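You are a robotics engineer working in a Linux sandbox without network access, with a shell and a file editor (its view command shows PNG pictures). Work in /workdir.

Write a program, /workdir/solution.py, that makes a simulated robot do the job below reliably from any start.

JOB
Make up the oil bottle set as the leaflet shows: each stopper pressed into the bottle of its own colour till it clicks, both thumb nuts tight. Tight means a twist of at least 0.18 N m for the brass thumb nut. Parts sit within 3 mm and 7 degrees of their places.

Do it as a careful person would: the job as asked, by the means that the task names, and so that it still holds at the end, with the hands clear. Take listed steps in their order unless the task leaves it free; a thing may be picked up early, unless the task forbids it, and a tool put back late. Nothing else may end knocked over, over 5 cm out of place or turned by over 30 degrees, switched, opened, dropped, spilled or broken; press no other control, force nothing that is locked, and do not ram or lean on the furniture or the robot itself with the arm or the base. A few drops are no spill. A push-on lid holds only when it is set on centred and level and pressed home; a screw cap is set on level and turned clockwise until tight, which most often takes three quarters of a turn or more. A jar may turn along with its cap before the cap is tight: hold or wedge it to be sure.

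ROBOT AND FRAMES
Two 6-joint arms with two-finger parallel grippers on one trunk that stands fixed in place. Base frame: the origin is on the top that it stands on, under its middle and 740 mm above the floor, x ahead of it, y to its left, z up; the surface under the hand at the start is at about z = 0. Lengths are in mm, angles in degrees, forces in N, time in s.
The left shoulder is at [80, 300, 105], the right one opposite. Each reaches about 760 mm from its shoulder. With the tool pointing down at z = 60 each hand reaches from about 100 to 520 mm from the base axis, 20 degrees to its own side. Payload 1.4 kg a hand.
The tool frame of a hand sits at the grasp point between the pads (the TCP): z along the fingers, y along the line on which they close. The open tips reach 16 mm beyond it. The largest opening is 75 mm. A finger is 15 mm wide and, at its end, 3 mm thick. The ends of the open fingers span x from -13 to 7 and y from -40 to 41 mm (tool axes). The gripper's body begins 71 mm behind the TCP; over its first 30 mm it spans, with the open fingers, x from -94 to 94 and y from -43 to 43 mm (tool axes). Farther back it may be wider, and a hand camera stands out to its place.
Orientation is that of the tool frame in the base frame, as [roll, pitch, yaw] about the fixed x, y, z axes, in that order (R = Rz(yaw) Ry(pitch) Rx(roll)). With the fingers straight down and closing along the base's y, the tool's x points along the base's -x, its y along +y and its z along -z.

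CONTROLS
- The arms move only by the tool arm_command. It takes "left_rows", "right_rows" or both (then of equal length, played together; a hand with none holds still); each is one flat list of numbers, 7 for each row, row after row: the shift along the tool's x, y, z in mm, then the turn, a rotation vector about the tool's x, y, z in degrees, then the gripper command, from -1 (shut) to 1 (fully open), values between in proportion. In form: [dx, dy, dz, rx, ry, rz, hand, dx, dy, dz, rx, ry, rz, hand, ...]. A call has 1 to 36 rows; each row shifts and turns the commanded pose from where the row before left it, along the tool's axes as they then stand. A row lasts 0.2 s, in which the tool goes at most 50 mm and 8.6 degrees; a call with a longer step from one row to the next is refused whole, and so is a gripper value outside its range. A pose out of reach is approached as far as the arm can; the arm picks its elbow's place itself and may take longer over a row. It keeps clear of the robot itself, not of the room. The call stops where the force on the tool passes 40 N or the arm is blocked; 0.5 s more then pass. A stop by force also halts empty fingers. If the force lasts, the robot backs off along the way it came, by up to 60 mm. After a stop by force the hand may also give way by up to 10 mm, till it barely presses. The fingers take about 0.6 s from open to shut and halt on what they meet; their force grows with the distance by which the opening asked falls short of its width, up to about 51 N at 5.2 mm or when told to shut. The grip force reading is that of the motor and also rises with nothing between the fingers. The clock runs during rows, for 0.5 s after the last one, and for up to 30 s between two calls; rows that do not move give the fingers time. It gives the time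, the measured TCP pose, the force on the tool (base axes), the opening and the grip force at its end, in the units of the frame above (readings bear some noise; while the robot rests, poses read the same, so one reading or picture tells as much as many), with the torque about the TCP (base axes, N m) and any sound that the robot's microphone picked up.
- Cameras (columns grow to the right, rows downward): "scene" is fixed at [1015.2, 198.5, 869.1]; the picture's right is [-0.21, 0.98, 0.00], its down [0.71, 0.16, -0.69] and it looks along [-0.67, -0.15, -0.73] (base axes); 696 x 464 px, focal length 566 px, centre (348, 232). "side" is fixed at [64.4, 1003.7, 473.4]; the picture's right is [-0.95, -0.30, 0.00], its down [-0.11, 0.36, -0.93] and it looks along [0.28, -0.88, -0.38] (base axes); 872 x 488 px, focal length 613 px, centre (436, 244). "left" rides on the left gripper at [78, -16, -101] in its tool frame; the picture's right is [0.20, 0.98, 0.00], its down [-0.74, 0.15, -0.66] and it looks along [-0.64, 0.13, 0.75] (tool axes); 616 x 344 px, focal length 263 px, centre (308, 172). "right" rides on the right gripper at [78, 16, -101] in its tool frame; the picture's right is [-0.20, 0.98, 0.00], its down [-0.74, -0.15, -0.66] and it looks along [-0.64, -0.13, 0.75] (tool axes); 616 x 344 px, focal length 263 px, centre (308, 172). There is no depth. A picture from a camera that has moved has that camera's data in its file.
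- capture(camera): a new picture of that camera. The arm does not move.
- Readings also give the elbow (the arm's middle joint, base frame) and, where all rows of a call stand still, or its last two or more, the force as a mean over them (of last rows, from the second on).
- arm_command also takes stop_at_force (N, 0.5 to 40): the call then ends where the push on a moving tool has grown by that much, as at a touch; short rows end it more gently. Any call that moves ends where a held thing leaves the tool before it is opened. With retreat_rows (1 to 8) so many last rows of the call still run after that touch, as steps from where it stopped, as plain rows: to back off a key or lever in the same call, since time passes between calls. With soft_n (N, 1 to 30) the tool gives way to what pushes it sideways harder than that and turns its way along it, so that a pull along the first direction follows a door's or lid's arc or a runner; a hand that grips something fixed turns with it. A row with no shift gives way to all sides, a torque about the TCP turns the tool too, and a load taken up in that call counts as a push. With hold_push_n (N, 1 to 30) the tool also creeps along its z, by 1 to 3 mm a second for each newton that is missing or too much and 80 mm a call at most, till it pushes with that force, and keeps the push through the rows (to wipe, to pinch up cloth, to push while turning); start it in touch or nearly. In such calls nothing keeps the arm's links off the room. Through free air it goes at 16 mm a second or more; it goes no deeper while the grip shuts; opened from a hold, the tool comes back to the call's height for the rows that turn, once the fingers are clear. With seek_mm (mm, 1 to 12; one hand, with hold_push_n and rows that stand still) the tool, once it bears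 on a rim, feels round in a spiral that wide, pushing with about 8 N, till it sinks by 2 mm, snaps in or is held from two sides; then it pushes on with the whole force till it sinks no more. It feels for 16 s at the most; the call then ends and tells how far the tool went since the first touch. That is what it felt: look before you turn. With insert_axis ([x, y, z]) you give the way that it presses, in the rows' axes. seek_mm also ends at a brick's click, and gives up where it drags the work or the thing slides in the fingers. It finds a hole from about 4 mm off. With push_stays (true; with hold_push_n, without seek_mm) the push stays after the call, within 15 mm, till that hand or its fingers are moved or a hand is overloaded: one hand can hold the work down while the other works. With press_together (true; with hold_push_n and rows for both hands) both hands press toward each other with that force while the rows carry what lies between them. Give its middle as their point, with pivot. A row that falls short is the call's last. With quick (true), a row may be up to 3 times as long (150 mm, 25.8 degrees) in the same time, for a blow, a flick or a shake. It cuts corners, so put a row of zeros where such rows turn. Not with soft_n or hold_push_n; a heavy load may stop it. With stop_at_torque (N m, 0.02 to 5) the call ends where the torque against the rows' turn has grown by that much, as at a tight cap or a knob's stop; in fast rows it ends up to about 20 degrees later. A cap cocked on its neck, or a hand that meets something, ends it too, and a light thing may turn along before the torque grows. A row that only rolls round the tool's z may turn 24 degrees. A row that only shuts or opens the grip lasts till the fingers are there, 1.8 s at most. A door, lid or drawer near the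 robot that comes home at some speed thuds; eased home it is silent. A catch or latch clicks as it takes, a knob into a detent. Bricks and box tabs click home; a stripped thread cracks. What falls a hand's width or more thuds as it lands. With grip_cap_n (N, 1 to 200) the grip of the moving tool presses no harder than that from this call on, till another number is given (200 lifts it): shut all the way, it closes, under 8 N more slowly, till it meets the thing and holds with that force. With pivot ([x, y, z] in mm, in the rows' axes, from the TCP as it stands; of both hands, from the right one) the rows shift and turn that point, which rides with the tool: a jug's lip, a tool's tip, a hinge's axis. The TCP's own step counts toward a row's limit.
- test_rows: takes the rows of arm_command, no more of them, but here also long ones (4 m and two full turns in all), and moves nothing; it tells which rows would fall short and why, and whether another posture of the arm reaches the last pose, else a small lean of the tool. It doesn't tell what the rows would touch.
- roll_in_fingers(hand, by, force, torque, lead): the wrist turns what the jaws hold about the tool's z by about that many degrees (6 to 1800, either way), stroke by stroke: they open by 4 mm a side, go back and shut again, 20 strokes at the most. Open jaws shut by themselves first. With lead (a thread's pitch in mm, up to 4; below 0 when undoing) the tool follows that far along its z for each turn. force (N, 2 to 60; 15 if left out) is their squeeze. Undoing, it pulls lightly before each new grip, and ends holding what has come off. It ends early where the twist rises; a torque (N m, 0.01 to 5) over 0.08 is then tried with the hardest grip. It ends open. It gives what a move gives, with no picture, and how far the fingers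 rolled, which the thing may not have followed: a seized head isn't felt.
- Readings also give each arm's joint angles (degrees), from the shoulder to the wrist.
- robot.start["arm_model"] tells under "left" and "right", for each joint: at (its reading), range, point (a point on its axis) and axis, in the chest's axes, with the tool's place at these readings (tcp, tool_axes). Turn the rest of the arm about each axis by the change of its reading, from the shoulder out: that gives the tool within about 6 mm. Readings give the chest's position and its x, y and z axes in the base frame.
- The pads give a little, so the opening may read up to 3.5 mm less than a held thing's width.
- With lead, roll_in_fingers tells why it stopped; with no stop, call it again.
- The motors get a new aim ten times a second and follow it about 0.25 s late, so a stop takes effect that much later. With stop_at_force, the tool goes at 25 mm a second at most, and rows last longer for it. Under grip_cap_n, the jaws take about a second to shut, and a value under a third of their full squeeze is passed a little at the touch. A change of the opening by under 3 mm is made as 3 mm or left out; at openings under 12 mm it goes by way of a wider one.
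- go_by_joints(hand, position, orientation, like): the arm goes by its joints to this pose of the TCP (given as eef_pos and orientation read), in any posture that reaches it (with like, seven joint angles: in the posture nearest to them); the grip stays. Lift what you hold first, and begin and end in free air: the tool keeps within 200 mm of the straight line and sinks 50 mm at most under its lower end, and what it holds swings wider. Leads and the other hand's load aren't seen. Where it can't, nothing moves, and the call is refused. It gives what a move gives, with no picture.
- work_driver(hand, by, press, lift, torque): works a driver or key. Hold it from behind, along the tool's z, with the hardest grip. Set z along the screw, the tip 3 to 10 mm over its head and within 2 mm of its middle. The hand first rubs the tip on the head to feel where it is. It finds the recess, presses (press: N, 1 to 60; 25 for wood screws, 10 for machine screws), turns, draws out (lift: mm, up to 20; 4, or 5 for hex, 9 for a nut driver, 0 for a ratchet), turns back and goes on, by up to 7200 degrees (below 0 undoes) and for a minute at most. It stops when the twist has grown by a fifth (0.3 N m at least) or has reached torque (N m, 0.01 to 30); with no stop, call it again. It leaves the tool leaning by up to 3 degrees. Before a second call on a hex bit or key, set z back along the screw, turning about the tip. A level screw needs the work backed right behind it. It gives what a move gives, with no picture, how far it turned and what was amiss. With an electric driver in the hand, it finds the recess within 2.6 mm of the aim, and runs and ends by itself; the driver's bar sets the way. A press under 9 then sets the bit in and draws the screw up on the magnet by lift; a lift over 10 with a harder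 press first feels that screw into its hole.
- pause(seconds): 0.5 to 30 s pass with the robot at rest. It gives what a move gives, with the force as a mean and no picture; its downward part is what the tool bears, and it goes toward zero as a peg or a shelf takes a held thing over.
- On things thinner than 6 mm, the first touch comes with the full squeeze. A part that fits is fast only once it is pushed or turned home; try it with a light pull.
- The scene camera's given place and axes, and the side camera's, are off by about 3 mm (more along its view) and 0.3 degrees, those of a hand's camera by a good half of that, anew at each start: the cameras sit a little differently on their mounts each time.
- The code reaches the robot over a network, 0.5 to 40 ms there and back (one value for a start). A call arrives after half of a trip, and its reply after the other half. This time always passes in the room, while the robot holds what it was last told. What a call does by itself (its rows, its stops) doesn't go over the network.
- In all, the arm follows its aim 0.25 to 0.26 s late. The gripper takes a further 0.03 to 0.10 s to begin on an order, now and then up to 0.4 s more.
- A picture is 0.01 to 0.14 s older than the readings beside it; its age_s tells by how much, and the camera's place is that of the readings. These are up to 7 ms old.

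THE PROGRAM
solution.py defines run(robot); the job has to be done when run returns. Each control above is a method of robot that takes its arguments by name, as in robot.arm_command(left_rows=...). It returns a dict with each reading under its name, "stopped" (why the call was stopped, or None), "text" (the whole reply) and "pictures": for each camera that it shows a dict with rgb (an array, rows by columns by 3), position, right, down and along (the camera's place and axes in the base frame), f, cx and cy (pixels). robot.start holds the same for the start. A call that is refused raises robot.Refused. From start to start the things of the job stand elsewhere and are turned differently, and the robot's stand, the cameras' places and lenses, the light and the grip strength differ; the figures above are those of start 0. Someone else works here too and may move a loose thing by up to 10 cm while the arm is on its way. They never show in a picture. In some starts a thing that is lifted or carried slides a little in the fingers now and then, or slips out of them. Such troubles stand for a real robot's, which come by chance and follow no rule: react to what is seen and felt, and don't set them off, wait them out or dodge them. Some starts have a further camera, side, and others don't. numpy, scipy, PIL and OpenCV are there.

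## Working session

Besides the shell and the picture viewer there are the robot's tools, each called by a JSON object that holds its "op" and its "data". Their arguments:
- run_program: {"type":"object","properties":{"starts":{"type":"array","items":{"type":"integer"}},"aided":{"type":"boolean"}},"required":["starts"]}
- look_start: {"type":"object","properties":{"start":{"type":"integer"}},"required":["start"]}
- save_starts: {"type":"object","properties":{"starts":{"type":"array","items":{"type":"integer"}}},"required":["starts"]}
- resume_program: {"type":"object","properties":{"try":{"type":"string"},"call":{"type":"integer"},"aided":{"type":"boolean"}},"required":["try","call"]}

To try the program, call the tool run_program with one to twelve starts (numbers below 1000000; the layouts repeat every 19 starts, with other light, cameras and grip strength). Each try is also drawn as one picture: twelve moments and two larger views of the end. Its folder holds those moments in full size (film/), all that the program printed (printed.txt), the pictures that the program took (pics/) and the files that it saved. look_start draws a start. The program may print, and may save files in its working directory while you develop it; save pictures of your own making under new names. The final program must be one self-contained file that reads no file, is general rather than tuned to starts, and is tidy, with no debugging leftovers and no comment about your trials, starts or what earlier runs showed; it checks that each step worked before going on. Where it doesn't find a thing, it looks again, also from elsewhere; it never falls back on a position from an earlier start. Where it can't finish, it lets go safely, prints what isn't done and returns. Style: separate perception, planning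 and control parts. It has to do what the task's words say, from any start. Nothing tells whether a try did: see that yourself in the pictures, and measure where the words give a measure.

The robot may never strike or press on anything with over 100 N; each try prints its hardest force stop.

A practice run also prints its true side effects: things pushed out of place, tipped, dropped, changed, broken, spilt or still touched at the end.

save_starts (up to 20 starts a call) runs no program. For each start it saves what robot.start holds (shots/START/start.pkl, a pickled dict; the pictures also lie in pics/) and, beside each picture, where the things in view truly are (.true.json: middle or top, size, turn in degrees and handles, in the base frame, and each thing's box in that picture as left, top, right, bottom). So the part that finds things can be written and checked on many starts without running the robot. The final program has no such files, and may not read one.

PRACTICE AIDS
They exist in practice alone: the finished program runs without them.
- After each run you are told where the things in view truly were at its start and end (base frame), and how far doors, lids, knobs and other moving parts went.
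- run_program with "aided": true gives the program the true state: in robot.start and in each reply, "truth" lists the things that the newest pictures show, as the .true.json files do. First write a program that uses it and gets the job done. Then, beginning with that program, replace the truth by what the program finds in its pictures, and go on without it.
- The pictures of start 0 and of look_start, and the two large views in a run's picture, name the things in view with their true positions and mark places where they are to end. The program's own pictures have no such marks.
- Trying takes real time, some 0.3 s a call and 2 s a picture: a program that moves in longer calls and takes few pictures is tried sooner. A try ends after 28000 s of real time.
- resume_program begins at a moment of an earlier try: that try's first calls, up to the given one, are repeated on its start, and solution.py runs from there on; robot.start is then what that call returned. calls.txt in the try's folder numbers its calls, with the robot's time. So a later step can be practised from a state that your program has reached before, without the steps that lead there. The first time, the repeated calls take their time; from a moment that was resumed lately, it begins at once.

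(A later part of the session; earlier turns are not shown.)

```bash
cd /workdir; cat src/f_world.py src/g_plan.py
```

```text
# ======================================================================
# Perception: finding and following the things
# ======================================================================
TABLE_LOW, TABLE_HIGH = np.array([-80, -760]), np.array([680, 760])
MAST = chain_of_balls((0, 0, 20), (0, 0, 700), 22, 32) + np.outer(np.arange(22) < 3, (0, 0, 0, 24))


class Thing(Node):
    """A thing on the table.  Its freedom is the covariance of the way that it can be nudged."""

    def __init__(self, belief, name):
        super().__init__(belief, None, np.eye(4), np.zeros((6, 6)))
        self.name, self.kind = name, KINDS[name]
        self.found, self.credit, self.freedom = False, 0.0, np.zeros((6, 6))

    def middle(self):
        return carry(self.where(), self.kind.middle)

    def carriers(self):
        """The things that it rests on or in, from the lowest up."""
        return self.parent.carriers() + [self.parent] if isinstance(self.parent, Thing) else []

    def points(self):
        """Some points all over it, in the room."""
        return carry(self.where(), (3 * self.kind.bounds + self.kind.middle) / 4)

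    def telling(self, covariance):
        """A covariance without the spin that doesn't show on a round thing."""
        shows = np.array([1, 1, self.kind.turns < 24, 1, 1, 1])
        return covariance * np.outer(shows, shows)

    def put(self, parent, pose, covariance, freedom):
        self.belief.reset(self, parent, pose, self.telling(covariance))
        self.found, self.credit, self.freedom = True, 1.0, self.telling(freedom)


def level_spread(pose, degrees, millimetres):
    """A covariance in a pose's axes, from standard deviations along those of the room."""
    back = adjoint(frame(pose[:3, :3].T))
    return back @ spread(np.array(degrees), np.array(millimetres)) @ back.T


def sliding(pose, degrees=1.0, millimetres=1.0):
    return level_spread(pose, (0, 0, degrees), (millimetres, millimetres, 0))


class World:
    """The robot's picture of its table."""

    def __init__(self, robot):
        self.robot, self.belief = robot, Belief()
        self.arms = {name: Arm(self.belief, name, robot.start) for name in SIDES}
        self.cameras = {name: Camera(self.belief, data, self.arms.get(name))
                        for name, data in robot.start["pictures"].items()}
        names = ["caddy", "rack", "rest", "block", "leaflet", "pale divider", "dark divider", "handle",
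                 *[colour + " bottle" for colour in COLOURS], *["collar"] * 4, *["nut"] * 2,
                 *[colour + " stopper" for colour in COLOURS]]
        self.things = [Thing(self.belief, name) for name in names]
        self.history = []

    def __getitem__(self, name):
        return self.named(name)[0]

    def named(self, name):
        return [thing for thing in self.things if thing.name == name]

    def known(self):
        return [thing for thing in self.things if thing.found]

    def read(self, readings):
        for arm in self.arms.values():
            arm.read(readings)

    def fence(self):
        """The corners of the ground that the arms stay over."""
        places = np.array([(580, -400), (0, 600)] + [thing.middle()[:2] for thing in self.known()
                                                     if thing.name != "leaflet"])
        return (-220, places[:, 1].min() - 130), places.max(0) + (70, 150)

    def robot_balls(self, arm):
        middles, radii = arm_balls(arm.side, arm.bent(arm.joints),
                                   hand_balls(arm.side, round(arm.opening)))
        return np.c_[middles, radii]

    def photograph(self, name):
        camera = self.cameras[name]
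        picture = camera.develop(self.robot.capture(camera=name)["pictures"][name])
        balls = np.vstack([MAST] + [self.robot_balls(arm)[:LINK_COUNT - 4 if arm is camera.parent else None]
                                    for arm in self.arms.values()])
        picture.balls = np.c_[carry(inverse(camera.where()), balls[:, :3]), 0.85 * balls[:, 3]]
        self.history.append(name)
        return picture

    def scenery(self, picture, but=()):
        """The kinds of the known things and their poses in a picture's axes."""
        back = inverse(picture.camera.where())
        return [(thing.kind, back @ thing.where()) for thing in self.known() if thing not in but]

    def register(self, picture):
        """Brings a poorly known camera pose near the truth by all known things at once."""
        pose, covariance = self.belief.expect(None, picture.camera)
        if np.trace(covariance[:3, :3]) < (0.9 * RAD) ** 2:
            return
        seen = self.scenery(picture)
        whole = Contour(picture, KINDS["nut"].shape, shift(z=-100))
        for thing, (kind, place) in zip(self.known(), seen):
            others = [other for other in seen if other[1] is not place]
            whole.absorb(Contour(picture, kind.shape, place, others, int(kind.size / 2)), place)
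        if len(whole) > 80:
            found, score = search(whole, np.eye(4), covariance, 3000)
            fit = Fit(whole, found, np.eye(4), covariance, (5, 4, 3))
            if score > 0.35:
                step = step_between(fit.pose, np.eye(4))
                rough = fit.information / 30
                self.belief.observe(None, picture.camera, nudged(pose, step), rough)

    def follow(self, picture, thing, nudges=(0, 3)):
        """Fits a known thing to a picture, if need be allowing that it was nudged by some mm.
        Gives the fit where it is seen, False where it is missing, None without a good view."""
        pose, covariance = self.belief.expect(picture.camera, thing)
        riders = [other for other in self.known() if thing in other.carriers()]
        still = self.scenery(picture, [thing, *riders])

        def contour_at(place):
            change = place @ inverse(thing.where())
            others = still + [(rider.kind, change @ rider.where()) for rider in riders]
            return Contour(picture, thing.kind.shape, place, others)

        contour = contour_at(pose)
        if len(contour) < 20 or contour.share < 0.12:
            return None
        best, merit = None, 0.5
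        for nudge in nudges:
            wide = covariance + thing.freedom * nudge ** 2
            start, drawn = search(contour, pose, wide, 1200 + 60 * nudge)[0], contour
            if np.abs(contour.drawn(start)[0] - contour.drawn(pose)[0]).max() > 4:
                drawn = contour_at(start)
            if len(drawn) < 20:
                continue
            fit = Fit(drawn, start, pose, wide)
            worth = fit.matched - 0.006 * fit.surprise - 0.05 * np.log1p(nudge) * 1.2
            if worth > merit and fit.length > 8 + nudge and fit.painted() > 0.15:
                best, merit = (fit, nudge), worth
            if merit > 0.75:
                break
        if best is None:
            return False if contour.share > 0.45 else None
        self.belief.loosen(thing, thing.freedom * (best[1] ** 2 + 0.003))
        self.belief.observe(picture.camera, thing, *best[0].measurement())
        return best[0]

    def look(self, name, *focus, extras=2, nudges=(0, 3)):
        """Takes a picture and follows these things in it, after some large ones that steady
        the camera's pose.  Gives what `follow` says of each."""
        picture = self.photograph(name)
        self.register(picture)
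        back, sizes = inverse(picture.camera.where()), {}
        for thing in self.known():
            points = carry(back @ thing.where(), (thing.kind.bounds + thing.kind.middle) / 2)
            if thing not in focus and thing.parent is None and thing.name != "leaflet":
                sizes[thing] = picture.shows(points).mean() * thing.kind.size / np.linalg.norm(points[0])
        for thing in sorted(sizes, key=sizes.get, reverse=True)[:extras]:
            if sizes[thing] > 0.1:
                self.follow(picture, thing, (0,))
        self.picture = picture
        return [self.follow(picture, thing, nudges) for thing in focus]

    def guesses(self, picture, kind, rest, near):
        """Poses, in the room, at which a kind of thing roughly matches a picture; best first."""
        camera, (mark, paint) = picture.camera.where(), kind.mark
        blur = 2 if kind.size < 100 else 4
        pixels = np.argwhere(picture.blurred(paint, blur)[::blur + 1, ::blur + 1].T > 0.2) * (blur + 1)
        rays = picture.rays(pixels) @ camera[:3, :3].T
        mark = carry(rest, mark)
        places = camera[:3, 3] + rays * (mark[2] - camera[2, 3]) / np.minimum(rays[:, 2:], -1e-3)
        far = TABLE_HIGH + (150 if kind is KINDS["leaflet"] else 0, 0)
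        keep = ((places[:, :2] > TABLE_LOW) & (places[:, :2] < far)).all(1)
        if near is not None:
            keep &= np.linalg.norm(places[:, :2] - near[:2], axis=1) < near[2]
        back, others = inverse(camera), self.scenery(picture)
        keep[keep] = picture.shows(carry(back, places[keep]))
        keep[keep] = unhidden(carry(back, places[keep]), others)
        places, tiles = places[keep], pixels[keep] // (24 * blur) @ (1, 100)
        upright = rest[2, 2] > 0.99
        yaws = np.arange(0, 360 / kind.turns if upright else 360, 30 if blur == 2 else 12) * RAD
        if kind is KINDS["leaflet"]:
            yaws = np.arange(-126, -50, 6) * RAD
        found = []
        for tile in np.unique(tiles):
            best = (0.15, None)
            for yaw in yaws:
                poses = moved(turn(2, yaw) @ moved(rest, -mark), places[tiles == tile])
                contour = Contour(picture, kind.loaded, back @ poses[len(poses) // 2], most=50)
                if contour.share > 0.3:
                    scores = contour.scores(back @ poses, blur) * contour.share ** 0.3
                    best = max(best, (scores.max(), poses[scores.argmax()]), key=lambda item: item[0])
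            if best[1] is not None:
                found.append(best)
        return [pose for _, pose in sorted(found, key=lambda item: -item[0])]

    def find(self, picture, name, near=None):
        """Looks all over a picture, or near a place (x, y, radius), for the missing things of a name."""
        missing, kind = [thing for thing in self.named(name) if not thing.found], KINDS[name]
        camera, doubt = self.belief.expect(None, picture.camera)
        fits = []
        for rest in kind.rests if missing else ():
            for guess in self.guesses(picture, kind, rest, near)[:len(missing) + 3]:
                pose, others = inverse(camera) @ guess, self.scenery(picture)
                back = adjoint(inverse(pose))
                wide = sliding(guess, 10 if kind.size < 100 else 5, 6) + back @ doubt @ back.T
                start = search(Contour(picture, kind.loaded, pose), pose, wide)[0]
                contour = Contour(picture, kind.loaded, start, others)
                if len(contour) > 20 and contour.share > 0.35:
                    fit = Fit(contour, start, pose, wide)
                    score = contour.scores(fit.pose[None], 1)[0]
                    if fit.matched > 0.6 and fit.painted() > 0.35 and score > 0.5 and fit.length > 10:
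                        fits.append((score * contour.share ** 0.3, guess, fit))
        for _, guess, fit in sorted(fits, key=lambda item: -item[0]):
            if missing and self.is_vacant(kind, camera @ fit.pose):
                self.admit(missing.pop(0), guess, picture, fit)

    def is_vacant(self, kind, pose):
        points = carry(pose, np.vstack([kind.middles, kind.middle + (kind.bounds - kind.middle) * 0.5]))
        return all(thing.kind.distance(carry(inverse(thing.where()), points)).min() > -1
                   for thing in self.known()) and np.hypot(*pose[:2, 3]) > 60

    def admit(self, thing, guess, picture, fit):
        """Takes a thing that was found, and what it carries, into the filter."""
        lying = guess[2, 2] < 0.99
        doubt = level_spread(guess, 2.0 if lying else 0.05, 0.6 if lying else 0.05)
        thing.put(None, guess, sliding(guess, 30, 50) + doubt, sliding(guess, 50 / thing.kind.size))
        self.belief.observe(picture.camera, thing, *fit.measurement())
        for name, at in thing.kind.carries:
            part = self[name]
            if not part.found:
                part.put(thing, shift(*at), spread((1.5, 0.1, 0.4), (0.8, 0.6, 0.2)),
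                         spread((1, 0.1, 0.3), (1, 0.5, 0.1)))

    def forget(self, thing):
        for other in self.things:
            if other.parent is thing and other.found:
                self.forget(other)
        thing.found = False

    def inspect(self, name):
        """Takes a picture, checks all known things in it and looks for the missing ones."""
        self.look(name, extras=3)
        picture = self.picture
        for thing in self.known():
            fit = self.follow(picture, thing, (0,))
            if fit:
                thing.credit += 1
            elif fit is False and thing.parent is None:
                thing.credit -= 1.2
                if thing.credit < 0:
                    self.forget(thing)
        for name in dict.fromkeys(thing.name for thing in self.things):
            if name not in ("pale divider", "dark divider", "handle"):
                self.find(picture, name)
        return picture
# ======================================================================
# Planning: room to move in, and ways through it
# ======================================================================
FAR = 45.0
JOINT_WEIGHTS = np.array([1.0, 1.0, 0.9, 0.6, 0.5, 0.35])


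class Space:
    """The room that an arm has, with its fingers so far open and a load (kind, pose in the tool).

    Obstacles are pairs of kind and pose."""

    def __init__(self, world, arm, obstacles, opening, load=None, company=True):
        self.arm, self.load = arm, load
        self.most_lean = load[0].most_lean * RAD if load else 0
        self.held = hand_balls(arm.side, round(opening))
        self.tips = LINK_COUNT + np.flatnonzero(self.held[:, 2] > -10)
        if load:
            balls = load[0].balls
            self.held = np.vstack([self.held, np.c_[carry(load[1], balls[:, :3]), balls[:, 3]]])
        self.obstacles = [(kind, inverse(pose), carry(pose, kind.bounds)) for kind, pose in obstacles]
        self.balls = [MAST] + [world.robot_balls(other) for other in world.arms.values()
                               if other is not arm and company]
        self.balls = [part[part[:, 3] > 12] for part in self.balls]
        self.low, self.high = world.fence()

    def clearance(self, joints):
        """How far the arm stays from everything at these readings, up to FAR."""
        shape, joints = joints.shape[:-1], joints.reshape(-1, 6)
        result = np.full(len(joints), -99.0)
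        usable = np.flatnonzero(joint_room(joints) > 0)
        for part in np.array_split(usable, len(usable) // 500 + 1) if len(usable) else ():
            result[part] = self._gaps(joints[part]).min(1)
        return np.minimum(result, FAR).reshape(shape)

    def _gaps(self, joints):
        middles, radii = arm_balls(self.arm.side, self.arm.bent(joints), self.held)
        middles = carry(self.arm.base(), middles)
        gaps = middles[..., 2] - radii
        gaps[:, self.tips] += 10
        walls = np.minimum(middles[..., :2] - self.low, self.high - middles[..., :2]).min(-1)
        gaps = np.minimum(gaps, walls - radii + 15)
        low, high = middles - (radii + FAR)[:, None], middles + (radii + FAR)[:, None]
        lowest, highest = low.min(1), high.max(1)

        def near(points):
            least, most = points.min(0), points.max(0)
            rows = np.flatnonzero(((lowest < most) & (highest > least)).all(1))
            row, ball = np.nonzero(((low[rows] < most) & (high[rows] > least)).all(2))
            return rows[row], ball

        for kind, back, bounds in self.obstacles:
            at = near(bounds)
            gaps[at] = np.minimum(gaps[at], kind.distance(carry(back, middles[at])) - radii[at[1]])
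        for balls in self.balls:
            at = near(np.vstack([balls[:, :3] - balls[:, 3:], balls[:, :3] + balls[:, 3:]]))
            apart = (cdist(middles[at], balls[:, :3]) - balls[:, 3]).min(1)
            gaps[at] = np.minimum(gaps[at], apart - radii[at[1]] - 10)
        foot = np.tile([[(60, 300 * self.arm.side, z) for z in (25, 70, 105)]], (len(joints), 1, 1))
        own = np.concatenate([foot, middles[:, :5]], 1)
        bulk = LINK_COUNT + np.flatnonzero(self.held[:, 3] > 4)
        apart = np.linalg.norm(middles[:, bulk, None] - own[:, None], axis=-1).min(-1)
        gaps[:, bulk] = np.minimum(gaps[:, bulk], apart - radii[bulk] - 36)
        return gaps

    def lean(self, joints):
        """By how much the load leans from upright."""
        return np.arccos(np.clip(self.arm.tool_at(joints)[..., 2, :3] @ self.load[1][:3, 2], -1, 1))


def joint_distance(first, second):
    return np.linalg.norm((first - second) * JOINT_WEIGHTS, axis=-1)


LIFTS = np.array([(0, -1, 0, 0, 0, 0), (0, 0, -1, 0, 0, 0), (0, -1, 0.7, 0, 0, 0),
                  (0, -0.4, -0.8, 1.2, 0, 0)])


def within_range(joints, room=0.1 * RAD):
    return np.clip(joints, JOINT_LOW + room, JOINT_HIGH - room)


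def stations(start, goal, count, width):
    """Joint angles that a way might pass: some lifted off its ends, and some at random."""
    random = np.random.default_rng(count)
    lifts = np.vstack([LIFTS * size * RAD for size in (5, 11, 19, 30)])
    part = np.clip(random.uniform(-0.3, 1.3, (count, 1)), 0, 1)
    scatter = random.normal(size=(count, 6)) * random.uniform(0, width * RAD, (count, 1))
    scatter += LIFTS[random.integers(0, 4, count)] * random.uniform(0, 2 * width * RAD, (count, 1))
    return within_range(np.vstack([start + lifts, goal + lifts,
                                   start + (goal - start) * part + scatter]), 1.5 * RAD)


def find_way(space, start, goal):
    """Waypoints in joint space that lead to the goal with room to spare; None if none is found."""
    ends = np.array([start, goal])
    at_ends = space.clearance(within_range(ends))
    at_ends = np.minimum(at_ends - 1, at_ends * 0.8)

    def want(joints, margin):
        """How much room is lacking at each of these joint angles."""
        away = joint_distance(joints[:, None], ends) / RAD
        lack = np.minimum(margin, (at_ends + 0.6 * away).min(1)) - space.clearance(within_range(joints))
        return np.maximum(lack, (space.lean(joints) - space.most_lean) / RAD) if space.most_lean else lack

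    for margin, count, width in ((22, 0, 0), (22, 200, 14), (15, 600, 25), (9, 900, 30), (4, 999, 15)):
        nodes = stations(start, goal, count, width)
        nodes = np.vstack([ends, nodes[want(nodes, margin + 4) < 0][:160]])
        lengths = joint_distance(nodes[:, None], nodes)
        costs, checked = lengths + 0.08, set()
        for _ in range(100):
            total, before = dijkstra(costs, indices=0, return_predecessors=True)
            if not np.isfinite(total[1]):
                break
            route = [1]
            while route[0] != 0:
                route.insert(0, before[route[0]])
            for edge in sorted(set(zip(route[:-1], route[1:])) - checked):
                joints = np.linspace(*nodes[list(edge)], int(lengths[edge] / (1.5 * RAD)) + 3)
                lack = want(joints, margin)
                if lack.max() > 0:
                    away = joint_distance(nodes, joints[lack.argmax()])
                    costs += 0.15 * (away[:, None] + away < 1.02 * lengths)
                    costs[edge] = costs[edge[::-1]] = np.inf
                    break
                checked.add(edge)
            else:
                return nodes[route[1:]]
    return None


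def parking(side):
    """High joint angles from which the hand's camera overlooks its side of the table."""
    return np.array([10 * side, -28, 10, -4, -40 * side, 90 * side]) * RAD
```

```bash
cd /workdir; cat src/g_quest.py src/h_control.py src/j_job.py
```

```text
# ======================================================================
# Planning: grasps
# ======================================================================
POINTING_DOWN = frame(np.diag([-1.0, 1.0, -1.0]))


class Grasps:
    """The ways to hold a kind of thing.

    Each is a point of the thing that lies between the pads, a spin about its z, and a tilt
    about the line on which the fingers close (above zero lifts the camera's side)."""

    def __init__(self, kind, width, spare, lift, depth, points, spins, tilts, cost):
        self.kind, self.width, self.opening, self.lift = kind, width, width + 2 * spare, lift
        tools, costs = [], []
        body = hand_balls(1, self.opening)
        for point, spin, tilt in itertools.product(points, spins, tilts):
            tool = (shift(*point) @ turn(2, spin * RAD) @ POINTING_DOWN @ turn(1, tilt * RAD)
                    @ shift(1, 0, -depth))
            if (kind.distance(carry(tool, body[:, :3])) - body[:, 3]).min() > min(spare - 1, 4):
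                tools.append(tool)
                costs.append(cost(point, spin, tilt))
        self.tools, self.costs = np.array(tools), np.array(costs)
        self.turns = turn(2, np.arange(kind.turns) * 2 * np.pi / kind.turns)


@functools.cache
def grasps_of(name):
    kind, sort = KINDS[name], name.split()[-1]
    tilts = range(-40, 31, 5)

    def upright(point, spin, tilt):
        return (tilt / 35) ** 2

    if sort == "divider":
        points = [(x, 0, 50) for x in (-48, -44, -40, -36, -20, 20, 36, 40, 44, 48)]
        return Grasps(kind, 2 * kind.halves[0, 1], 8, 26, 6, points, [0], tilts,
                      lambda point, spin, tilt: (tilt / 30) ** 2 + (point[0] / 35) ** 2)
    if sort == "bottle":
        return Grasps(kind, 23.6, 8, 34, 2, [(0, 0, 114)], range(0, 90, 15), range(-60, 31, 10), upright)
    if sort == "collar":
        return Grasps(kind, 39.8, 6, 24, 9, [(0, 0, 8)], [0], tilts, upright)
    if sort == "nut":
        return Grasps(kind, 25, 7, 24, 9, [(0, 0, 11)], [0], tilts, upright)
    if sort == "handle":
        points = [(x, 0, 7) for x in (-30, 0, 30)]
        return Grasps(kind, 22, 7, 24, 7, points, [0], range(-50, 41, 5),
                      lambda point, spin, tilt: (tilt / 50) ** 2 + (point[0] / 40) ** 2)
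    if sort == "stopper":
        return Grasps(kind, 26.2, 7, 30, 7, [(0, 0, 8)], [0], range(-90, 91, 5),
                      lambda point, spin, tilt: ((tilt + 30) / 70) ** 2)
    points = [(x, y, 36) for x in (-30, 30) for y in (-62.5, 62.5)]
    return Grasps(kind, 11, 8, 30, 2, points, [0], tilts, upright)


def stand_costs(space, tools, lift, least=1):
    """How awkward it is to bring the tool straight down to these poses from so high above."""
    heights = np.linspace(0, lift, int(lift / 22) + 2).reshape((-1,) + (1,) * (tools.ndim - 1))
    joints = space.arm.joints_to(moved(tools, heights * UP))
    room, clearance = joint_room(joints).min(0), np.full(tools.shape[:-2], -99.0)
    reached = room > (0.9 + 0.3 * least) * RAD
    clearance[reached] = space.clearance(joints[:, reached]).min(0)
    costs = 12 * np.exp(-clearance.clip(-9) / 5) + 12 * np.exp(-room.clip(0) / (2.5 * RAD))
    return np.where(clearance > least, costs, np.inf)


class Seat:
    """Where a thing belongs: a pose in its support's axes.

    gates: the heights over that pose at which it has to find its way into something.
    play: how far it may be off sideways there."""

    def __init__(self, name, support, pose, gates, play, early=0):
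        self.name, self.support, self.pose = name, support, pose
        self.gates, self.play, self.early = gates, play, early
        self.lift = max(gates, default=15) + 5 - early

    def lowest(self, support=None):
        """The thing's pose in the room at which the fingers let it go."""
        if support is None:
            support = np.eye(4) if self.support is None else self.support.where()
        return moved(support @ self.pose, self.early * UP)


Move = collections.namedtuple("Move", "cost arm thing hold seat")


def level_turns(grasps, pose):
    """The turns about a thing's own z that leave it looking the same and the fingers level."""
    if pose[2, 2] > 0.9 or grasps.kind.turns < 24:
        return grasps.turns
    return turn(2, np.arctan2(pose[2, 1], pose[2, 0]) + np.array([0, np.pi]))


class Planner:
    """Plans on a layout: the things' poses, as they are or as they might be."""

    def __init__(self, world, layout=None):
        self.world = world
        self.layout = layout or {thing: thing.where() for thing in world.known()}

    def space(self, arm, opening, but=None, company=False):
        """An arm's room among all things but one; in company, with what it holds and the other arm."""
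        obstacles = [(thing.kind, pose) for thing, pose in self.layout.items()
                     if thing is not but and but not in thing.carriers()]
        load = (but.kind, but.pose) if company and but else None
        return Space(self.world, arm, obstacles, opening, load, company)

    def stands(self, arm, thing, pose, lift, usable=slice(None)):
        """For each way to hold a thing at a pose: the least cost, and the tool in its axes."""
        grasps = grasps_of(thing.name)
        holds = level_turns(grasps, pose)[None] @ grasps.tools[:, None]
        costs = np.full(holds.shape[:2], np.inf)
        costs[usable] = stand_costs(self.space(arm, grasps.opening, thing), pose @ holds[usable], lift)
        return costs.min(1), holds[np.arange(len(holds)), costs.argmin(1)]

    def direct(self, thing, seat):
        """The best move by which one arm takes a thing to its seat."""
        grasps, moves = grasps_of(thing.name), []
        for arm in self.world.arms.values():
            pick, holds = self.stands(arm, thing, self.layout[thing], grasps.lift)
            lowest = seat.lowest(self.layout.get(seat.support))
            costs = pick + grasps.costs + self.stands(arm, thing, lowest, seat.lift, np.isfinite(pick))[0]
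            moves.append(Move(costs.min(), arm, thing, holds[costs.argmin()], seat))
        return min(moves, key=lambda move: move.cost)

    def setting(self, arm, thing, seat):
        """The turn about its own z with which a held thing best goes to its seat, or None."""
        grasps = grasps_of(thing.name)
        lowest, turns = seat.lowest(), grasps.turns
        if lowest[2, 2] < 0.9:
            turns = level_turns(grasps, lowest)
        costs = stand_costs(self.space(arm, grasps.opening, thing), lowest @ turns @ inverse(thing.pose),
                            seat.lift, -3)
        return turns[costs.argmin()] if np.isfinite(costs.min()) else None

    def viewpoint(self, arm, points, near, distance, opening=75, held=None):
        """Joint angles not far from `near` at which the hand's camera sees these points well."""
        random = np.random.default_rng(len(self.world.history))
        joints = near + random.normal(size=(6000, 6)) / JOINT_WEIGHTS * random.uniform(0, 0.5, (6000, 1))
        joints = joints[joint_room(joints) > 2 * RAD]
        camera = self.world.cameras[arm.name]
        backs = inverse(arm.tool_at(joints) @ camera.pose)
        seen = carry(backs, points.mean(0))
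        costs = (2 * joint_distance(joints, near) + np.abs(np.log(np.linalg.norm(seen, axis=1) / distance)) * 2
                 + 3 * np.linalg.norm((unit(seen) - unit((0, 0.2, 1))) * (0.6, 1, 1), axis=1))
        space = self.space(arm, opening, held, True)
        if space.most_lean:
            costs += 9 * (space.lean(joints) > space.most_lean - 3 * RAD)
        best = np.argsort(costs)[:250]
        best = best[space.clearance(joints[best]) > 32][:25]
        lens = camera.lens(opening)
        for k in best:
            shown = carry(backs[k], points)
            things = [(thing.kind, inverse(camera.pose) @ held.pose if thing is held else backs[k] @ pose)
                      for thing, pose in self.layout.items()
                      if np.median(thing.kind.distance(carry(inverse(pose), points))) > 2]
            costs[k] += 6 * (1 - np.mean(lens.shows(shown) & unhidden(shown, things)))
        return joints[best[costs[best].argmin()]] if len(best) else None
# ======================================================================
# Control: driving the arms
# ======================================================================
STICKING = np.array([0.18, 0.3, 0.25, 0.3, 0.25, 0.22]) * RAD
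FADING = (2.2, -2.0, 1.7, -1.45, 1.2, -1.0, 0.8, -0.55, 0.3, 0)


class Hand:
    """Drives one arm through joint angles, given as its readings should show them.

    The joints stick and trail their command, so fine moves shake them a little and lead them
    by the lag that was last seen."""

    def __init__(self, robot, world, arm):
        self.robot, self.world, self.arm = robot, world, arm
        self.aim, self.width, self.lag = arm.reading.copy(), 75.0, np.zeros(6)

    def joints(self):
        return joints_for(self.arm.side, self.arm.reading)

    def command(self):
        return joints_for(self.arm.side, self.aim)

    def send(self, joints, width=None, **options):
        """Plays commanded joint angles, one set a row."""
        self.width = float(np.clip(self.width if width is None else width, 0, 75))
        rows = []
        for aim in tool_pose(self.arm.side, np.array(joints)):
            size = np.linalg.norm(step_between(self.aim, aim).reshape(2, 3), axis=1)
            for left in range(int(max(size / (8.4 * RAD, 49))) + 1, 0, -1):
                step = step_between(self.aim, aim) / left
                angles, way = (step[:3] / RAD).round(2), step[3:].round(1)
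                rows.append([*way, *angles, self.width / 37.5 - 1])
                self.aim = nudged(self.aim, np.r_[angles * RAD, way])
        for first in range(0, len(rows), 36):
            flat = np.ravel(rows[first:first + 36]).tolist()
            reply = self.robot.arm_command(**{self.arm.name + "_rows": flat}, **options)
            self.world.read(reply)
            if "out of reach" in reply["text"]:
                reply["stopped"] = reply["stopped"] or "out of reach"
            if reply["stopped"]:
                self.aim = self.arm.reading.copy()
                break
        return reply

    def travel(self, path, width=None, pace=1.0):
        """Goes briskly through waypoints, easing into each."""
        rows, start = [], self.command()
        for end in np.asarray(path) + self.lag:
            poses = tool_pose(self.arm.side, np.linspace(start, end, 12))
            steps = np.linalg.norm(step_between(poses[:-1], poses[1:]).reshape(-1, 2, 3), axis=2)
            count = int(17 / pace * (steps / (8 * RAD, 44)).max()) + 2
            part = np.linspace(0, 1, count + 1)[1:, None]
            rows += list(start + (end - start) * part ** 2 * (3 - 2 * part))
            start = end
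        return self.send(rows + rows[-1:], width)

    def settle(self, target, width=None, strength=1.0):
        """Goes the short way to joint angles in free air and shakes the joints into place."""
        way = np.where(target + self.lag > self.command(), 1, -1)
        count = int(joint_distance(target, self.joints()) / (1.5 * RAD))
        rows = list(np.linspace(self.command(), target + self.lag, count + 1)[1:])
        rows += [target + self.lag + way * STICKING * size for size in FADING if abs(size) <= 2.2 * strength]
        reply = self.send(rows, width)
        if not reply["stopped"]:
            self.lag += 0.3 * np.clip(target - self.joints(), -0.4 * RAD, 0.4 * RAD)
        return reply

    def glide(self, targets, width=None, shake=1.3, **options):
        """Goes through joint angles, one set a row, keeping the joints from sticking."""
        signs = (-1) ** (np.arange(len(targets))[:, None] + np.array([0, 0, 1, 0, 0, 1]))
        rows = list(targets + self.lag + signs * STICKING * shake)
        tail = [targets[-1] + self.lag + signs[-1] * STICKING * shake * size for size in (-0.7, 0.4, 0)]
        return self.send(rows + (tail if shake else rows[-1:]), width, **options)

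    def grip(self, width, **options):
        return self.send([self.command()] * 4, width, **options)
# ======================================================================
# Control: the handling of things
# ======================================================================
class Setback(Exception):
    """A step went wrong in a way that a new attempt may mend."""


def about(point, covariance, pose):
    """A covariance of steps about a point in the tool's axes, in the axes of a held thing."""
    change = adjoint(inverse(pose) @ shift(*point))
    return change @ covariance @ change.T


class Worker:
    """Moves the arms about, and takes and sets down things."""

    def __init__(self, robot):
        self.world = World(robot)
        self.belief = self.world.belief
        self.hands = {arm: Hand(robot, self.world, arm) for arm in self.world.arms.values()}

    def load(self, arm):
        return next((thing for thing in self.world.known() if thing.parent is arm), None)

    def go(self, arm, goal, width=None):
        """Takes an arm to joint angles by a free way, after parking the other one."""
        for other in self.hands:
            if other is not arm:
                self.park(other)
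        self.move(arm, goal, width)

    def park(self, arm):
        if joint_distance(arm.joints, parking(arm.side)) > 3 * RAD:
            self.move(arm, parking(arm.side))

    def move(self, arm, goal, width=None):
        hand, thing = self.hands[arm], self.load(arm)
        opening = max(arm.opening, width or 0)
        way = find_way(Planner(self.world).space(arm, opening, thing, True), hand.joints(), goal)
        if way is None:
            raise Setback("no free way for the %s arm" % arm.name)
        reply = hand.travel(way, width, 0.7 if thing else 1.0)
        if reply["stopped"]:
            raise Setback("the %s arm was stopped: %s" % (arm.name, reply["stopped"]))

    def over(self, arm, tool, least, most):
        """The joint angles that hold the tool as high over a pose as is handy."""
        joints = arm.joints_to(moved(tool, np.linspace(most, least, 8)[:, None] * UP))
        return joints[np.argmax(np.minimum(joint_room(joints), 1.5 * RAD))]

    def line(self, arm, tool, start, end, step):
        """The joint angles, a row apart, on an upright line through a tool pose."""
        heights = np.linspace(start, end, int(abs(end - start) / step) + 2)[1:]
        joints = arm.joints_to(moved(tool, heights[:, None] * UP))
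        joints = joints[joint_room(joints) > 0]
        if not len(joints):
            raise Setback("out of the %s arm's reach" % arm.name)
        return joints

    def rise(self, arm, least, most, width=None):
        """Lifts the tool straight up."""
        hand, tool = self.hands[arm], arm.where()
        top = arm.tool_at(self.over(arm, tool, least, most))[2, 3] - tool[2, 3]
        hand.glide(self.line(arm, tool, 0, np.nan_to_num(top, nan=least), 6), width, 0.8)

    def sight(self, arm, *things, nudges=(0, 3, 10)):
        """Looks at things through the hand's camera, and through the others at what it misses."""
        fits = self.world.look(arm.name, *things, extras=max(0, 3 - len(things)), nudges=nudges)
        missed = [thing for thing, fit in zip(things, fits) if not fit]
        for name in self.world.cameras:
            if missed and name != arm.name:
                fits = self.world.look(name, *missed, extras=1, nudges=nudges)
                missed = [thing for thing, fit in zip(missed, fits) if not fit]
        return missed

    def approach(self, arm, goal, thing, width=None):
        """Goes to the joint angles that `goal` gives, with a look at a thing on the way there."""
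        held = self.load(arm)
        view = Planner(self.world).viewpoint(arm, thing.points(), goal(), 170 + thing.kind.size / 2,
                                             arm.opening if held else 75, held)
        if view is not None:
            self.go(arm, view, None if held else 75)
            if thing in self.sight(arm, *thing.carriers(), thing, nudges=(0, 3, 12, 45)):
                raise Setback("the %s isn't where it was" % thing.name)
        self.go(arm, goal(), width)

    def take(self, move):
        """Picks a thing up."""
        arm, thing, hand = move.arm, move.thing, self.hands[move.arm]
        grasps = grasps_of(thing.name)

        def tool():
            return thing.where() @ move.hold

        self.approach(arm, lambda: self.over(arm, tool(), grasps.lift, grasps.lift + 20), thing,
                      grasps.opening)
        for attempt in range(4):
            if self.sight(arm, thing):
                raise Setback("the %s isn't where it was" % thing.name)
            if attempt and np.linalg.norm((tool() - arm.where())[:2, 3]) < 1.5:
                break
            hand.settle(self.line(arm, tool(), grasps.lift, grasps.lift - 4, 9)[-1])
        hand.glide(self.line(arm, tool(), grasps.lift - 4, 0, 4), shake=1.0)
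        self.world.look(arm.name, thing, extras=1)
        if np.linalg.norm((tool() - arm.where())[:3, 3]) > 1.5:
            hand.settle(arm.joints_to(tool()), strength=0.7)
        before = self.belief.between(arm, thing)[0]
        hand.grip(0)
        say("gripped", thing.name, "opening", arm.opening, "off", step_between(inverse(move.hold), before) * DEG)
        self.grasped(arm, thing, move.hold, before)
        self.rise(arm, grasps.lift, grasps.lift + 15)
        self.check_hold(arm, thing)

    def grasped(self, arm, thing, hold, before):
        """Notes a thing as held: the pads have centred it and turned it square to them."""
        step = step_between(np.eye(4), before @ hold) * (0, 1, 0, 1, 0, 1)
        pose = nudged(np.eye(4), step) @ inverse(hold)
        thing.put(arm, pose, about((0, 0, 6), spread((0.8, 2, 0.8), (1.2, 0.5, 1.2)), pose),
                  about((0, 0, 6), spread((0.2, 1.5, 0.2), (0.7, 0.1, 0.7)), pose))

    def check_hold(self, arm, thing, *others):
        """Measures a held thing in the fingers, and other things beside it."""
        if arm.opening < grasps_of(thing.name).width - 4.5:
            raise Setback("the %s isn't in the fingers" % thing.name)
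        missed = self.sight(arm, *others, thing, nudges=(0, 2, 7))
        if others and set(others) <= set(missed):
            raise Setback("the %s isn't where it was" % others[-1].name)

    def seat(self, arm, thing, seat):
        """Brings a held thing into its seat."""
        hand, supports = self.hands[arm], [*seat.support.carriers(), seat.support]
        spin = Planner(self.world).setting(arm, thing, seat)
        if spin is None:
            raise Setback("no way to set down the %s as it is held" % thing.name)

        def tool():
            return seat.lowest() @ spin @ inverse(thing.pose)

        def miss():
            """How far the thing is off sideways, at worst, and how high it is."""
            off = thing.points() - carry(seat.lowest() @ spin @ inverse(thing.where()), thing.points())
            say("   miss", step_between(seat.lowest() @ spin, thing.where()) * DEG)
            return np.linalg.norm(off[:, :2], axis=1).max(), off[:, 2].mean()

        self.approach(arm, lambda: self.over(arm, tool(), seat.lift, seat.lift + 18), seat.support)
        self.check_hold(arm, thing, *supports)
        height = seat.lift
        for gate in np.array(seat.gates) - seat.early:
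            for attempt in range(8):
                if height < gate + 4 or height > gate + 9:
                    hand.glide(self.line(arm, tool(), height, gate + 4, 5))
                for _ in range(3 if gate == seat.gates[0] - seat.early else 0):
                    hand.settle(self.line(arm, tool(), gate + 5, gate + 4, 9)[-1])
                    self.check_hold(arm, thing, *supports)
                    if miss()[0] < seat.play + 0.5:
                        break
                low = max(gate - 9, -2)
                hand.glide(self.line(arm, tool(), gate + 4, low, 1.3), shake=1.3 + 0.15 * attempt)
                arm.strain(1.5)
                self.check_hold(arm, thing, *supports)
                height = miss()[1]
                say("  gate", gate, "height %.1f" % height, "force", arm.force)
                if height < gate - 3:
                    break
            else:
                raise Setback("the %s doesn't go in" % thing.name)
        hand.glide(self.line(arm, tool(), height, -3, 3.5))
        arm.strain(1.5)
        self.check_hold(arm, thing, *supports)
        say("  down %.1f" % miss()[1], "force", arm.force)
        return spin

    def release(self, arm, thing, seat, spin):
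        """Lets a thing go in its seat, draws the hand off and looks whether it sits."""
        grasps = grasps_of(thing.name)
        self.hands[arm].grip(grasps.opening)
        pose = seat.pose @ spin
        loose = sliding(pose, 60 * seat.play / thing.kind.size, seat.play)
        thing.put(seat.support, pose, loose + spread(0.3, 0.6), loose + spread(0.5, 0.5))
        self.rise(arm, grasps.lift + seat.early * 0, grasps.lift + 20)
        fit = self.world.look(arm.name, *thing.carriers(), thing, extras=0)[-1]
        say("released", thing.name, fit and round(fit.matched, 2), step_between(pose, thing.pose) * DEG)


CELLS = {"black": (29.5, 30), "green": (-29.5, 30), "blue": (29.5, -30), "white": (-29.5, -30)}


def seats_of(world):
    """The seats in the order of the leaflet."""
    caddy, bottles = world["caddy"], [world[colour + " bottle"] for colour in COLOURS]
    return [Seat("pale divider", caddy, shift(z=9), [36], 0.4, 14),
            Seat("dark divider", caddy, shift(z=9) @ turn(2, np.pi / 2), [56, 36, 28], 0.6),
            *[Seat(colour + " bottle", caddy, shift(*CELLS[colour], 9), [56, 36], 1.5)
              for colour in COLOURS],
            *[Seat("collar", bottle, shift(z=94.5), [33.5], 1.2) for bottle in bottles],
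            *[Seat(colour + " stopper", world[colour + " bottle"], shift(z=128), [16], 1.2)
              for colour in COLOURS],
            Seat("handle", caddy, shift(z=184.2), [25], 0.8),
            *[Seat("nut", caddy, shift(x, 0, 196.2), [13], 0.4) for x in STUDS]]
```

```bash
cd /workdir; cat dev/rp.py dev/rec.py dev/ov.py dev/dv.py dev/tr.py dev/det1.py; cat runs/021_start11/say.txt | tail -70; ls runs/021_start11
```

```text
from dbg import *
from rec import read_log
import glob,dbg
class Fake:
    Refused=Exception
    def __init__(s,L,n): s.L=L;s.i=n;s.start=L[0]['r'];s.n=n
    def __getattr__(s,name):
        def call(**kw):
            s.i+=1;s.n+=1;e=s.L[s.i];assert e['name']==name,(e['name'],name,s.i);r=dict(e['r'])
            r['pictures']={k:{**p,'rgb':cv2.imdecode(p['rgb'],1)} for k,p in r['pictures'].items()};return r
        return call
def rundir(run): return sorted(glob.glob('/workdir/runs/'+run+'*'))[-1]
def restore(run,step):
    d=rundir(run);L=read_log(d,False);p=glob.glob(f'{d}/state_*_{step}.pkl')[0];n=int(os.path.basename(p).split('_')[1])
    i=[j for j,e in enumerate(L) if e['n']==n];F=Fake(L,i[-1] if i else 0);S['r']=F;k=load_state(p,F)
    os.makedirs('/tmp/rp',exist_ok=True);os.chdir('/tmp/rp');lib.say=lambda *a:print('#%d p%d'%(F.n,len(k.world.history)),*[fm(x) for x in a]);return k
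def aims(run):
    L=read_log(rundir(run),False);W={h:Arm(Belief(),h,L[0]['r']) for h in SIDES};A={h:W[h].reading.copy() for h in SIDES};out=[]
    for e in L[1:]:
        if e['name']!='arm_command': continue
        for h in SIDES:
            if h+'_rows' in e['kw']:
                Q=[]
                for r in np.reshape(e['kw'][h+'_rows'],(-1,7)): A[h]=nudged(A[h],np.r_[r[3:6]*RAD,r[:3]]);Q.append(joints_for(SIDES[h],A[h]))
                W[h].read(e['r']);out.append((e['n'],h,np.array(Q),joints_for(SIDES[h],W[h].reading),W[h].force,W[h].torque,e['r']))
                if e['r']['stopped']: A[h]=W[h].reading.copy()
    return out
import pickle,time,numpy as np,cv2
class Recorder:
    """Wraps the robot and logs every call (dev only)."""
    def __init__(s,robot):
        s._r=robot;s.start=robot.start;s.Refused=robot.Refused;s.n=0;s.f=open('log.pk','wb');s.note=None;s.truth=robot.start.get('truth');s._w('start',{},robot.start)
    def _w(s,name,kw,r):
        r={k:v for k,v in r.items()}
        if r.get('truth'): s.truth=r['truth']
        r['pictures']={k:{**p,'rgb':cv2.imencode('.png',np.asarray(p['rgb']),[cv2.IMWRITE_PNG_COMPRESSION,1])[1]} for k,p in (r.get('pictures') or {}).items()}
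        pickle.dump(dict(n=s.n,name=name,kw=kw,r=r,note=s.note() if s.note else None),s.f);s.f.flush()
    def __getattr__(s,name):
        def call(**kw):
            r=getattr(s._r,name)(**kw);s.n+=1;s._w(name,kw,r);return r
        return call
def read_log(path,pics=True):
    out=[]
    with open(path+'/log.pk','rb') as f:
        while True:
            try: e=pickle.load(f)
            except (EOFError,pickle.UnpicklingError): break
            if pics:
                for p in e['r']['pictures'].values(): p['rgb']=cv2.imdecode(p['rgb'],1)
            out.append(e)
    return out
import sys,glob,cv2,numpy as np
run=sorted(glob.glob('/workdir/runs/'+sys.argv[1]+'*'))[-1];ids=eval(sys.argv[2]);S=float(sys.argv[3]) if len(sys.argv)>3 else .5
c=eval(sys.argv[4]) if len(sys.argv)>4 else None;ims=[]
for i in ids:
    im=cv2.imread(f'{run}/ov/{i}.jpg')
    if im is None: continue
    if c: t=im[:28,:c[2]-c[0]];im=np.vstack([t,im[c[1]:c[3],c[0]:c[2]]])
    else: im=cv2.resize(im,(1232,688))
    ims.append(cv2.resize(im,None,fx=S,fy=S,interpolation=cv2.INTER_AREA))
n=max(1,min(len(ims),1900//ims[0].shape[1]));ims+=[ims[0]*0]*(-len(ims)%n)
cv2.imwrite('/workdir/v/a.jpg',np.vstack([np.hstack(ims[k:k+n]) for k in range(0,len(ims),n)]))
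import sys; sys.path.insert(0,'/workdir/dev')
import lib
from lib import *
import pickle,time,json
from m import mont
np.set_printoptions(precision=2,suppress=True,linewidth=170)
DEG=np.array([1/RAD]*3+[1]*3)
def overlay(pic,items,S=2):
    im=cv2.resize((255*(pic.rgb/255)**.75).astype(np.uint8),None,fx=S,fy=S,interpolation=cv2.INTER_CUBIC)
    for it in items:
        c,p=it[:2];col=it[2] if len(it)>2 else (0,255,255)
        if len(c):
            for u in c.drawn(p)[0]: cv2.circle(im,tuple(np.round((u+.5)*S-.5).astype(int)),1 if S>2.5 else 0,col,-1)
    return im
def truth_pose(t):
    n=t['name'];c=np.array(t['centre'],float);Rz=turn(2,t['yaw']*RAD)
    if 'stopper' in n: return shift(*c)@Rz@turn(1,t['tilt']*RAD)@shift(z=-1)
    z=6 if 'divider' in n else 23 if 'handle' in n else 0
    return shift(c[0],c[1],z if t['tilt']==0 and t['foot_top_z'][0]<24 else t['foot_top_z'][0])@Rz
import json,glob,pickle,numpy as np
def truth(i):
    seen={}
    for f in sorted(glob.glob(f'/workdir/shots/{i}/pics/*.true.json')):
        for t in json.load(open(f))['things']:
            seen[(t['name'],tuple(t['centre']))]=t
    return list(seen.values())
if __name__=='__main__':
  for i in range(19):
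    T=truth(i)
    s=pickle.load(open(f'/workdir/shots/{i}/start.pkl','rb'))
    print(i,s['left_eef_pos'],s['right_eef_pos'],s['chest position'])
    print('   ',' '.join('%s(%d,%d|%d%s)'%(''.join(w[:2] for w in t['name'].split()),t['centre'][0],t['centre'][1],t['yaw'],'' if t['tilt']==0 else ' t%d'%t['tilt']) for t in sorted(T,key=lambda t:t['name'].split()[::-1])))
from dv import *
from rec import read_log
from tr import truth
class Replay:
    def __init__(s,L): s.start=L[0]['r'];s.cur=None
    def capture(s,camera): return s.cur['r']
def tname(n):
    for k in ('caddy','handle','collar','nut'):
        if k in n: return k
    return n.replace('oil ','')
def world_im(w,p,S=1):
    return overlay(p,[(Contour(p,t.kind.shape,T,w.scenery(p,[t])),T) for t in w.known() for T in [w.belief.between(p.camera,t)[0]]],S)
if __name__=='__main__':
  ims=[];notes=[]
  for st in eval(sys.argv[1]):
    L=read_log(f'runs/009_start{st}');R=Replay(L);w=World(R);TR=truth(st);t0=time.time();log=[]
    def err(name,x): return min([np.linalg.norm(x[:2]-t['centre'][:2]) for t in TR if tname(t['name'])==name],default=np.nan)
    w.note=lambda name,T,f,score:notes.append((st,e['n'],name,err(name,carry(T,KINDS[name].middle)),f.matched,f.painted(),score,f.length,f.contour.share))
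    for e in L[1:]:
        if e['name']=='capture':
            cam=e['kw']['camera']
            if cam=='side' and len(sys.argv)>2: continue
            R.cur=e;p=w.inspect(cam);log.append(len(w.known()))
            if cam=='scene': ps=p
        else: w.read(e['r'])
    print(st,log,'%.0fs'%(time.time()-t0),'missing',[t.name for t in w.things if not t.found],'off',[(t.name,float(np.round(err(t.name,t.middle()))),round(t.credit,1)) for t in w.known() if err(t.name,t.middle())>4 or t.credit<2])
    ims.append(world_im(w,ps))
  mont(ims,'v/a.jpg',min(len(ims),3),1 if len(ims)<3 else .9);pickle.dump(notes,open('dev/notes.pkl','wb'))
68 #58 p26    miss [0.1 -0.1 0.3 0.9 -0.1 27.0]
68 #58 p26   gate 36 height 27.0 force [1.2 -0.2 -0.8]
73 #61 p27    miss [0.1 -0.0 0.1 -0.3 0.1 18.9]
73 #61 p27   gate 28 height 18.9 force [-1.0 0.8 -1.4]
76 #63 p28    miss [-0.2 -0.3 -0.0 0.7 -0.1 2.3]
76 #63 p28   down 2.3 force [-0.2 0.5 2.5]
78 #66 p29 released dark divider 0.9 [0.0 0.0 -0.1 -0.3 -0.2 -0.2]
78 #66 p29 == 2 black bottle right 0.9 [-7.9 -29.3 -29.3 -1.6 0.9 115.2]
91 #76 p33 gripped black bottle opening 24.5 off [0.1 0.0 0.1 0.0 0.1 -0.8]
105 #85 p38    miss [0.4 1.1 -0.2 -4.5 2.0 55.7]
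108 #87 p39    miss [0.3 1.3 0.0 -5.7 1.7 55.7]
110 #89 p40    miss [0.4 1.2 0.1 -5.2 1.6 55.6]
114 #92 p42    miss [0.0 -0.2 0.1 -2.9 1.0 56.6]
114 #92 p42   gate 56 height 56.6 force [0.4 -0.7 3.0]
118 #95 p43    miss [0.3 1.0 0.1 -3.9 1.0 55.6]
120 #97 p44    miss [0.3 0.8 -0.1 -3.7 1.9 57.2]
122 #99 p45    miss [0.4 0.6 0.2 -2.4 1.6 57.5]
125 #102 p47    miss [-0.2 -0.7 0.1 -0.2 -0.4 56.2]
125 #102 p47   gate 56 height 56.2 force [-0.2 -0.8 2.2]
129 #106 p49    miss [0.3 0.9 0.1 -3.8 0.8 57.4]
131 #109 p51    miss [0.3 0.4 -0.2 -2.0 1.2 58.2]
134 #112 p53    miss [0.1 0.4 0.0 -1.3 0.6 58.1]
137 #114 p54    miss [-0.1 0.0 0.0 1.2 0.5 47.2]
137 #114 p54   gate 56 height 47.2 force [-0.6 -0.4 -1.5]
141 #117 p55    miss [-0.2 0.0 0.2 0.5 -0.1 28.2]
141 #117 p55   gate 36 height 28.2 force [0.0 -1.1 -3.0]
145 #119 p56    miss [-0.3 -0.1 0.2 0.9 -0.8 0.5]
145 #119 p56   down 0.5 force [0.3 -0.6 -0.7]
147 #122 p57 released black bottle 0.72 [-0.2 -0.4 -0.1 -1.2 0.5 -0.3]
147 #122 p57 == 3 green bottle right 1.8 [2.6 -19.9 14.8 -1.6 -0.4 115.5]
160 #137 p63 gripped green bottle opening 24.5 off [0.3 0.2 0.0 -1.6 2.1 -1.5]
174 #145 p67    miss [0.2 0.7 -0.1 -1.6 -0.5 55.4]
177 #147 p68    miss [-0.0 0.5 0.1 -0.3 -0.9 43.9]
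177 #147 p68   gate 56 height 43.9 force [0.4 -0.2 -1.4]
181 #149 p69    miss [0.0 0.0 0.0 2.0 0.0 25.4]
181 #149 p69   gate 36 height 25.4 force [-0.8 -0.5 -2.5]
185 #151 p70    miss [0.0 -0.0 0.0 1.2 -0.2 -0.8]
185 #151 p70   down -0.8 force [0.6 0.2 1.5]
188 #154 p71 released green bottle 0.71 [0.1 -0.0 -0.2 -0.4 -1.0 0.1]
188 #154 p71 == 4 blue bottle right 1.5 [10.5 -39.1 28.8 -1.8 -1.0 114.9]
198 #164 p75 gripped blue bottle opening 24.1 off [-0.3 0.5 -0.1 -2.2 -1.5 -3.2]
216 #177 p84    miss [-4.1 7.6 -1.5 -19.3 -14.3 52.4]
221 #181 p87    miss [-1.4 3.0 -1.4 -11.7 -10.0 50.3]
225 #185 p90    miss [4.4 -9.2 -1.4 5.3 -2.1 51.5]
229 #188 p92    miss [-0.2 -1.0 1.1 1.9 -1.4 57.3]
229 #188 p92   gate 56 height 57.3 force [0.2 0.2 3.4]
235 #192 p94    miss [-0.2 0.5 -0.5 -2.2 -0.9 57.8]
239 #195 p96    miss [-0.3 0.8 -0.3 -1.6 -1.0 58.2]
243 #198 p98    miss [-0.3 -0.8 -0.7 -0.4 -0.4 58.0]
243 #198 p98   gate 56 height 58.0 force [-0.3 -1.8 2.5]
249 #202 p100    miss [-0.2 0.6 -0.2 -2.9 -0.4 58.3]
253 #205 p102    miss [-0.2 0.5 -0.2 -1.9 -0.5 58.5]
258 #208 p104    miss [-0.4 -0.8 -0.5 0.2 -0.6 58.3]
258 #208 p104   gate 56 height 58.3 force [-3.5 -3.1 -0.2]
263 #212 p106    miss [0.1 0.2 -0.0 -0.4 -0.5 58.4]
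268 #215 p108    miss [-0.2 -0.9 -0.5 1.3 -0.0 58.2]
268 #215 p108   gate 56 height 58.2 force [0.9 -1.0 2.8]
273 #219 p110    miss [-0.2 0.3 -0.0 -0.4 -0.3 59.9]
280 #222 p112    miss [-0.3 -1.1 -0.7 1.1 0.2 58.2]
280 #222 p112   gate 56 height 58.2 force [0.5 -0.2 2.3]
285 #226 p114    miss [-0.2 0.2 -0.2 -0.5 0.1 58.7]
289 #229 p116    miss [-0.4 -0.7 -0.6 0.4 -0.2 58.6]
289 #229 p116   gate 56 height 58.6 force [0.4 -1.3 2.9]
294 #233 p118    miss [0.1 0.3 -0.3 -0.6 0.2 59.1]
298 #236 p120    miss [-0.2 -1.1 -0.5 0.7 -0.3 58.5]
298 #236 p120   gate 56 height 58.5 force [-2.4 -3.3 1.2]
302 #240 p122    miss [-0.1 0.2 -0.0 -0.8 -0.1 59.2]
307 #243 p124    miss [-0.4 -1.2 -0.4 0.7 -0.3 58.4]
307 #243 p124   gate 56 height 58.4 force [-3.2 -3.1 -1.1]
307 #243 p124 SETBACK the blue bottle doesn't go in
calls.txt
film
film.png
log.pk
ov
pics
printed.txt
say.txt
solution.py
state_122_3.pkl
state_154_4.pkl
state_32_1.pkl
state_66_2.pkl
```

View /workdir/start0/pics/000_scene.png

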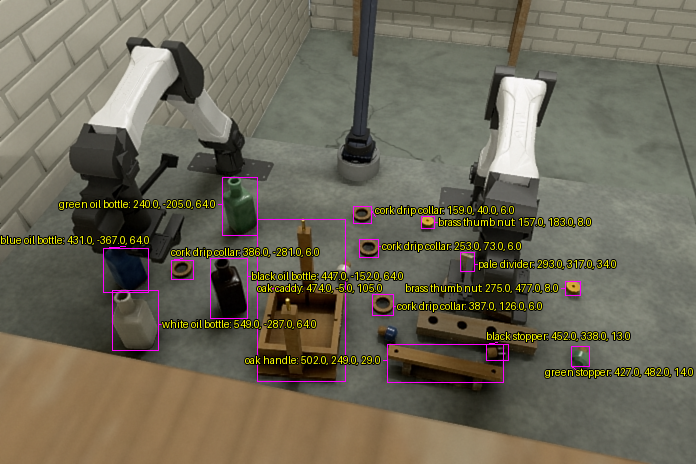

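```bash
cd /workdir; python3 dev/ov.py 021 "[72,73,74,75,76,77,78,79,80]" 0.5; cat runs/021_start11/calls.txt | sed -n 155,180p | cut -c1-150
```

```text
155 279.3 s arm_command
156 279.3 s capture
157 282.9 s arm_command
158 282.9 s capture
159 286.7 s arm_command
160 286.7 s capture
161 289.5 s arm_command
162 289.5 s capture
163 291.5 s arm_command
164 293.0 s arm_command
165 296.0 s arm_command
166 296.0 s capture
167 296.1 s capture
168 301.4 s arm_command
169 301.5 s capture
170 304.1 s arm_command
171 304.1 s capture
172 304.2 s capture
173 304.3 s capture
174 309.8 s arm_command
175 309.8 s capture
176 309.9 s capture
177 310.0 s capture
178 313.6 s arm_command
179 313.7 s capture
180 313.8 s capture
```

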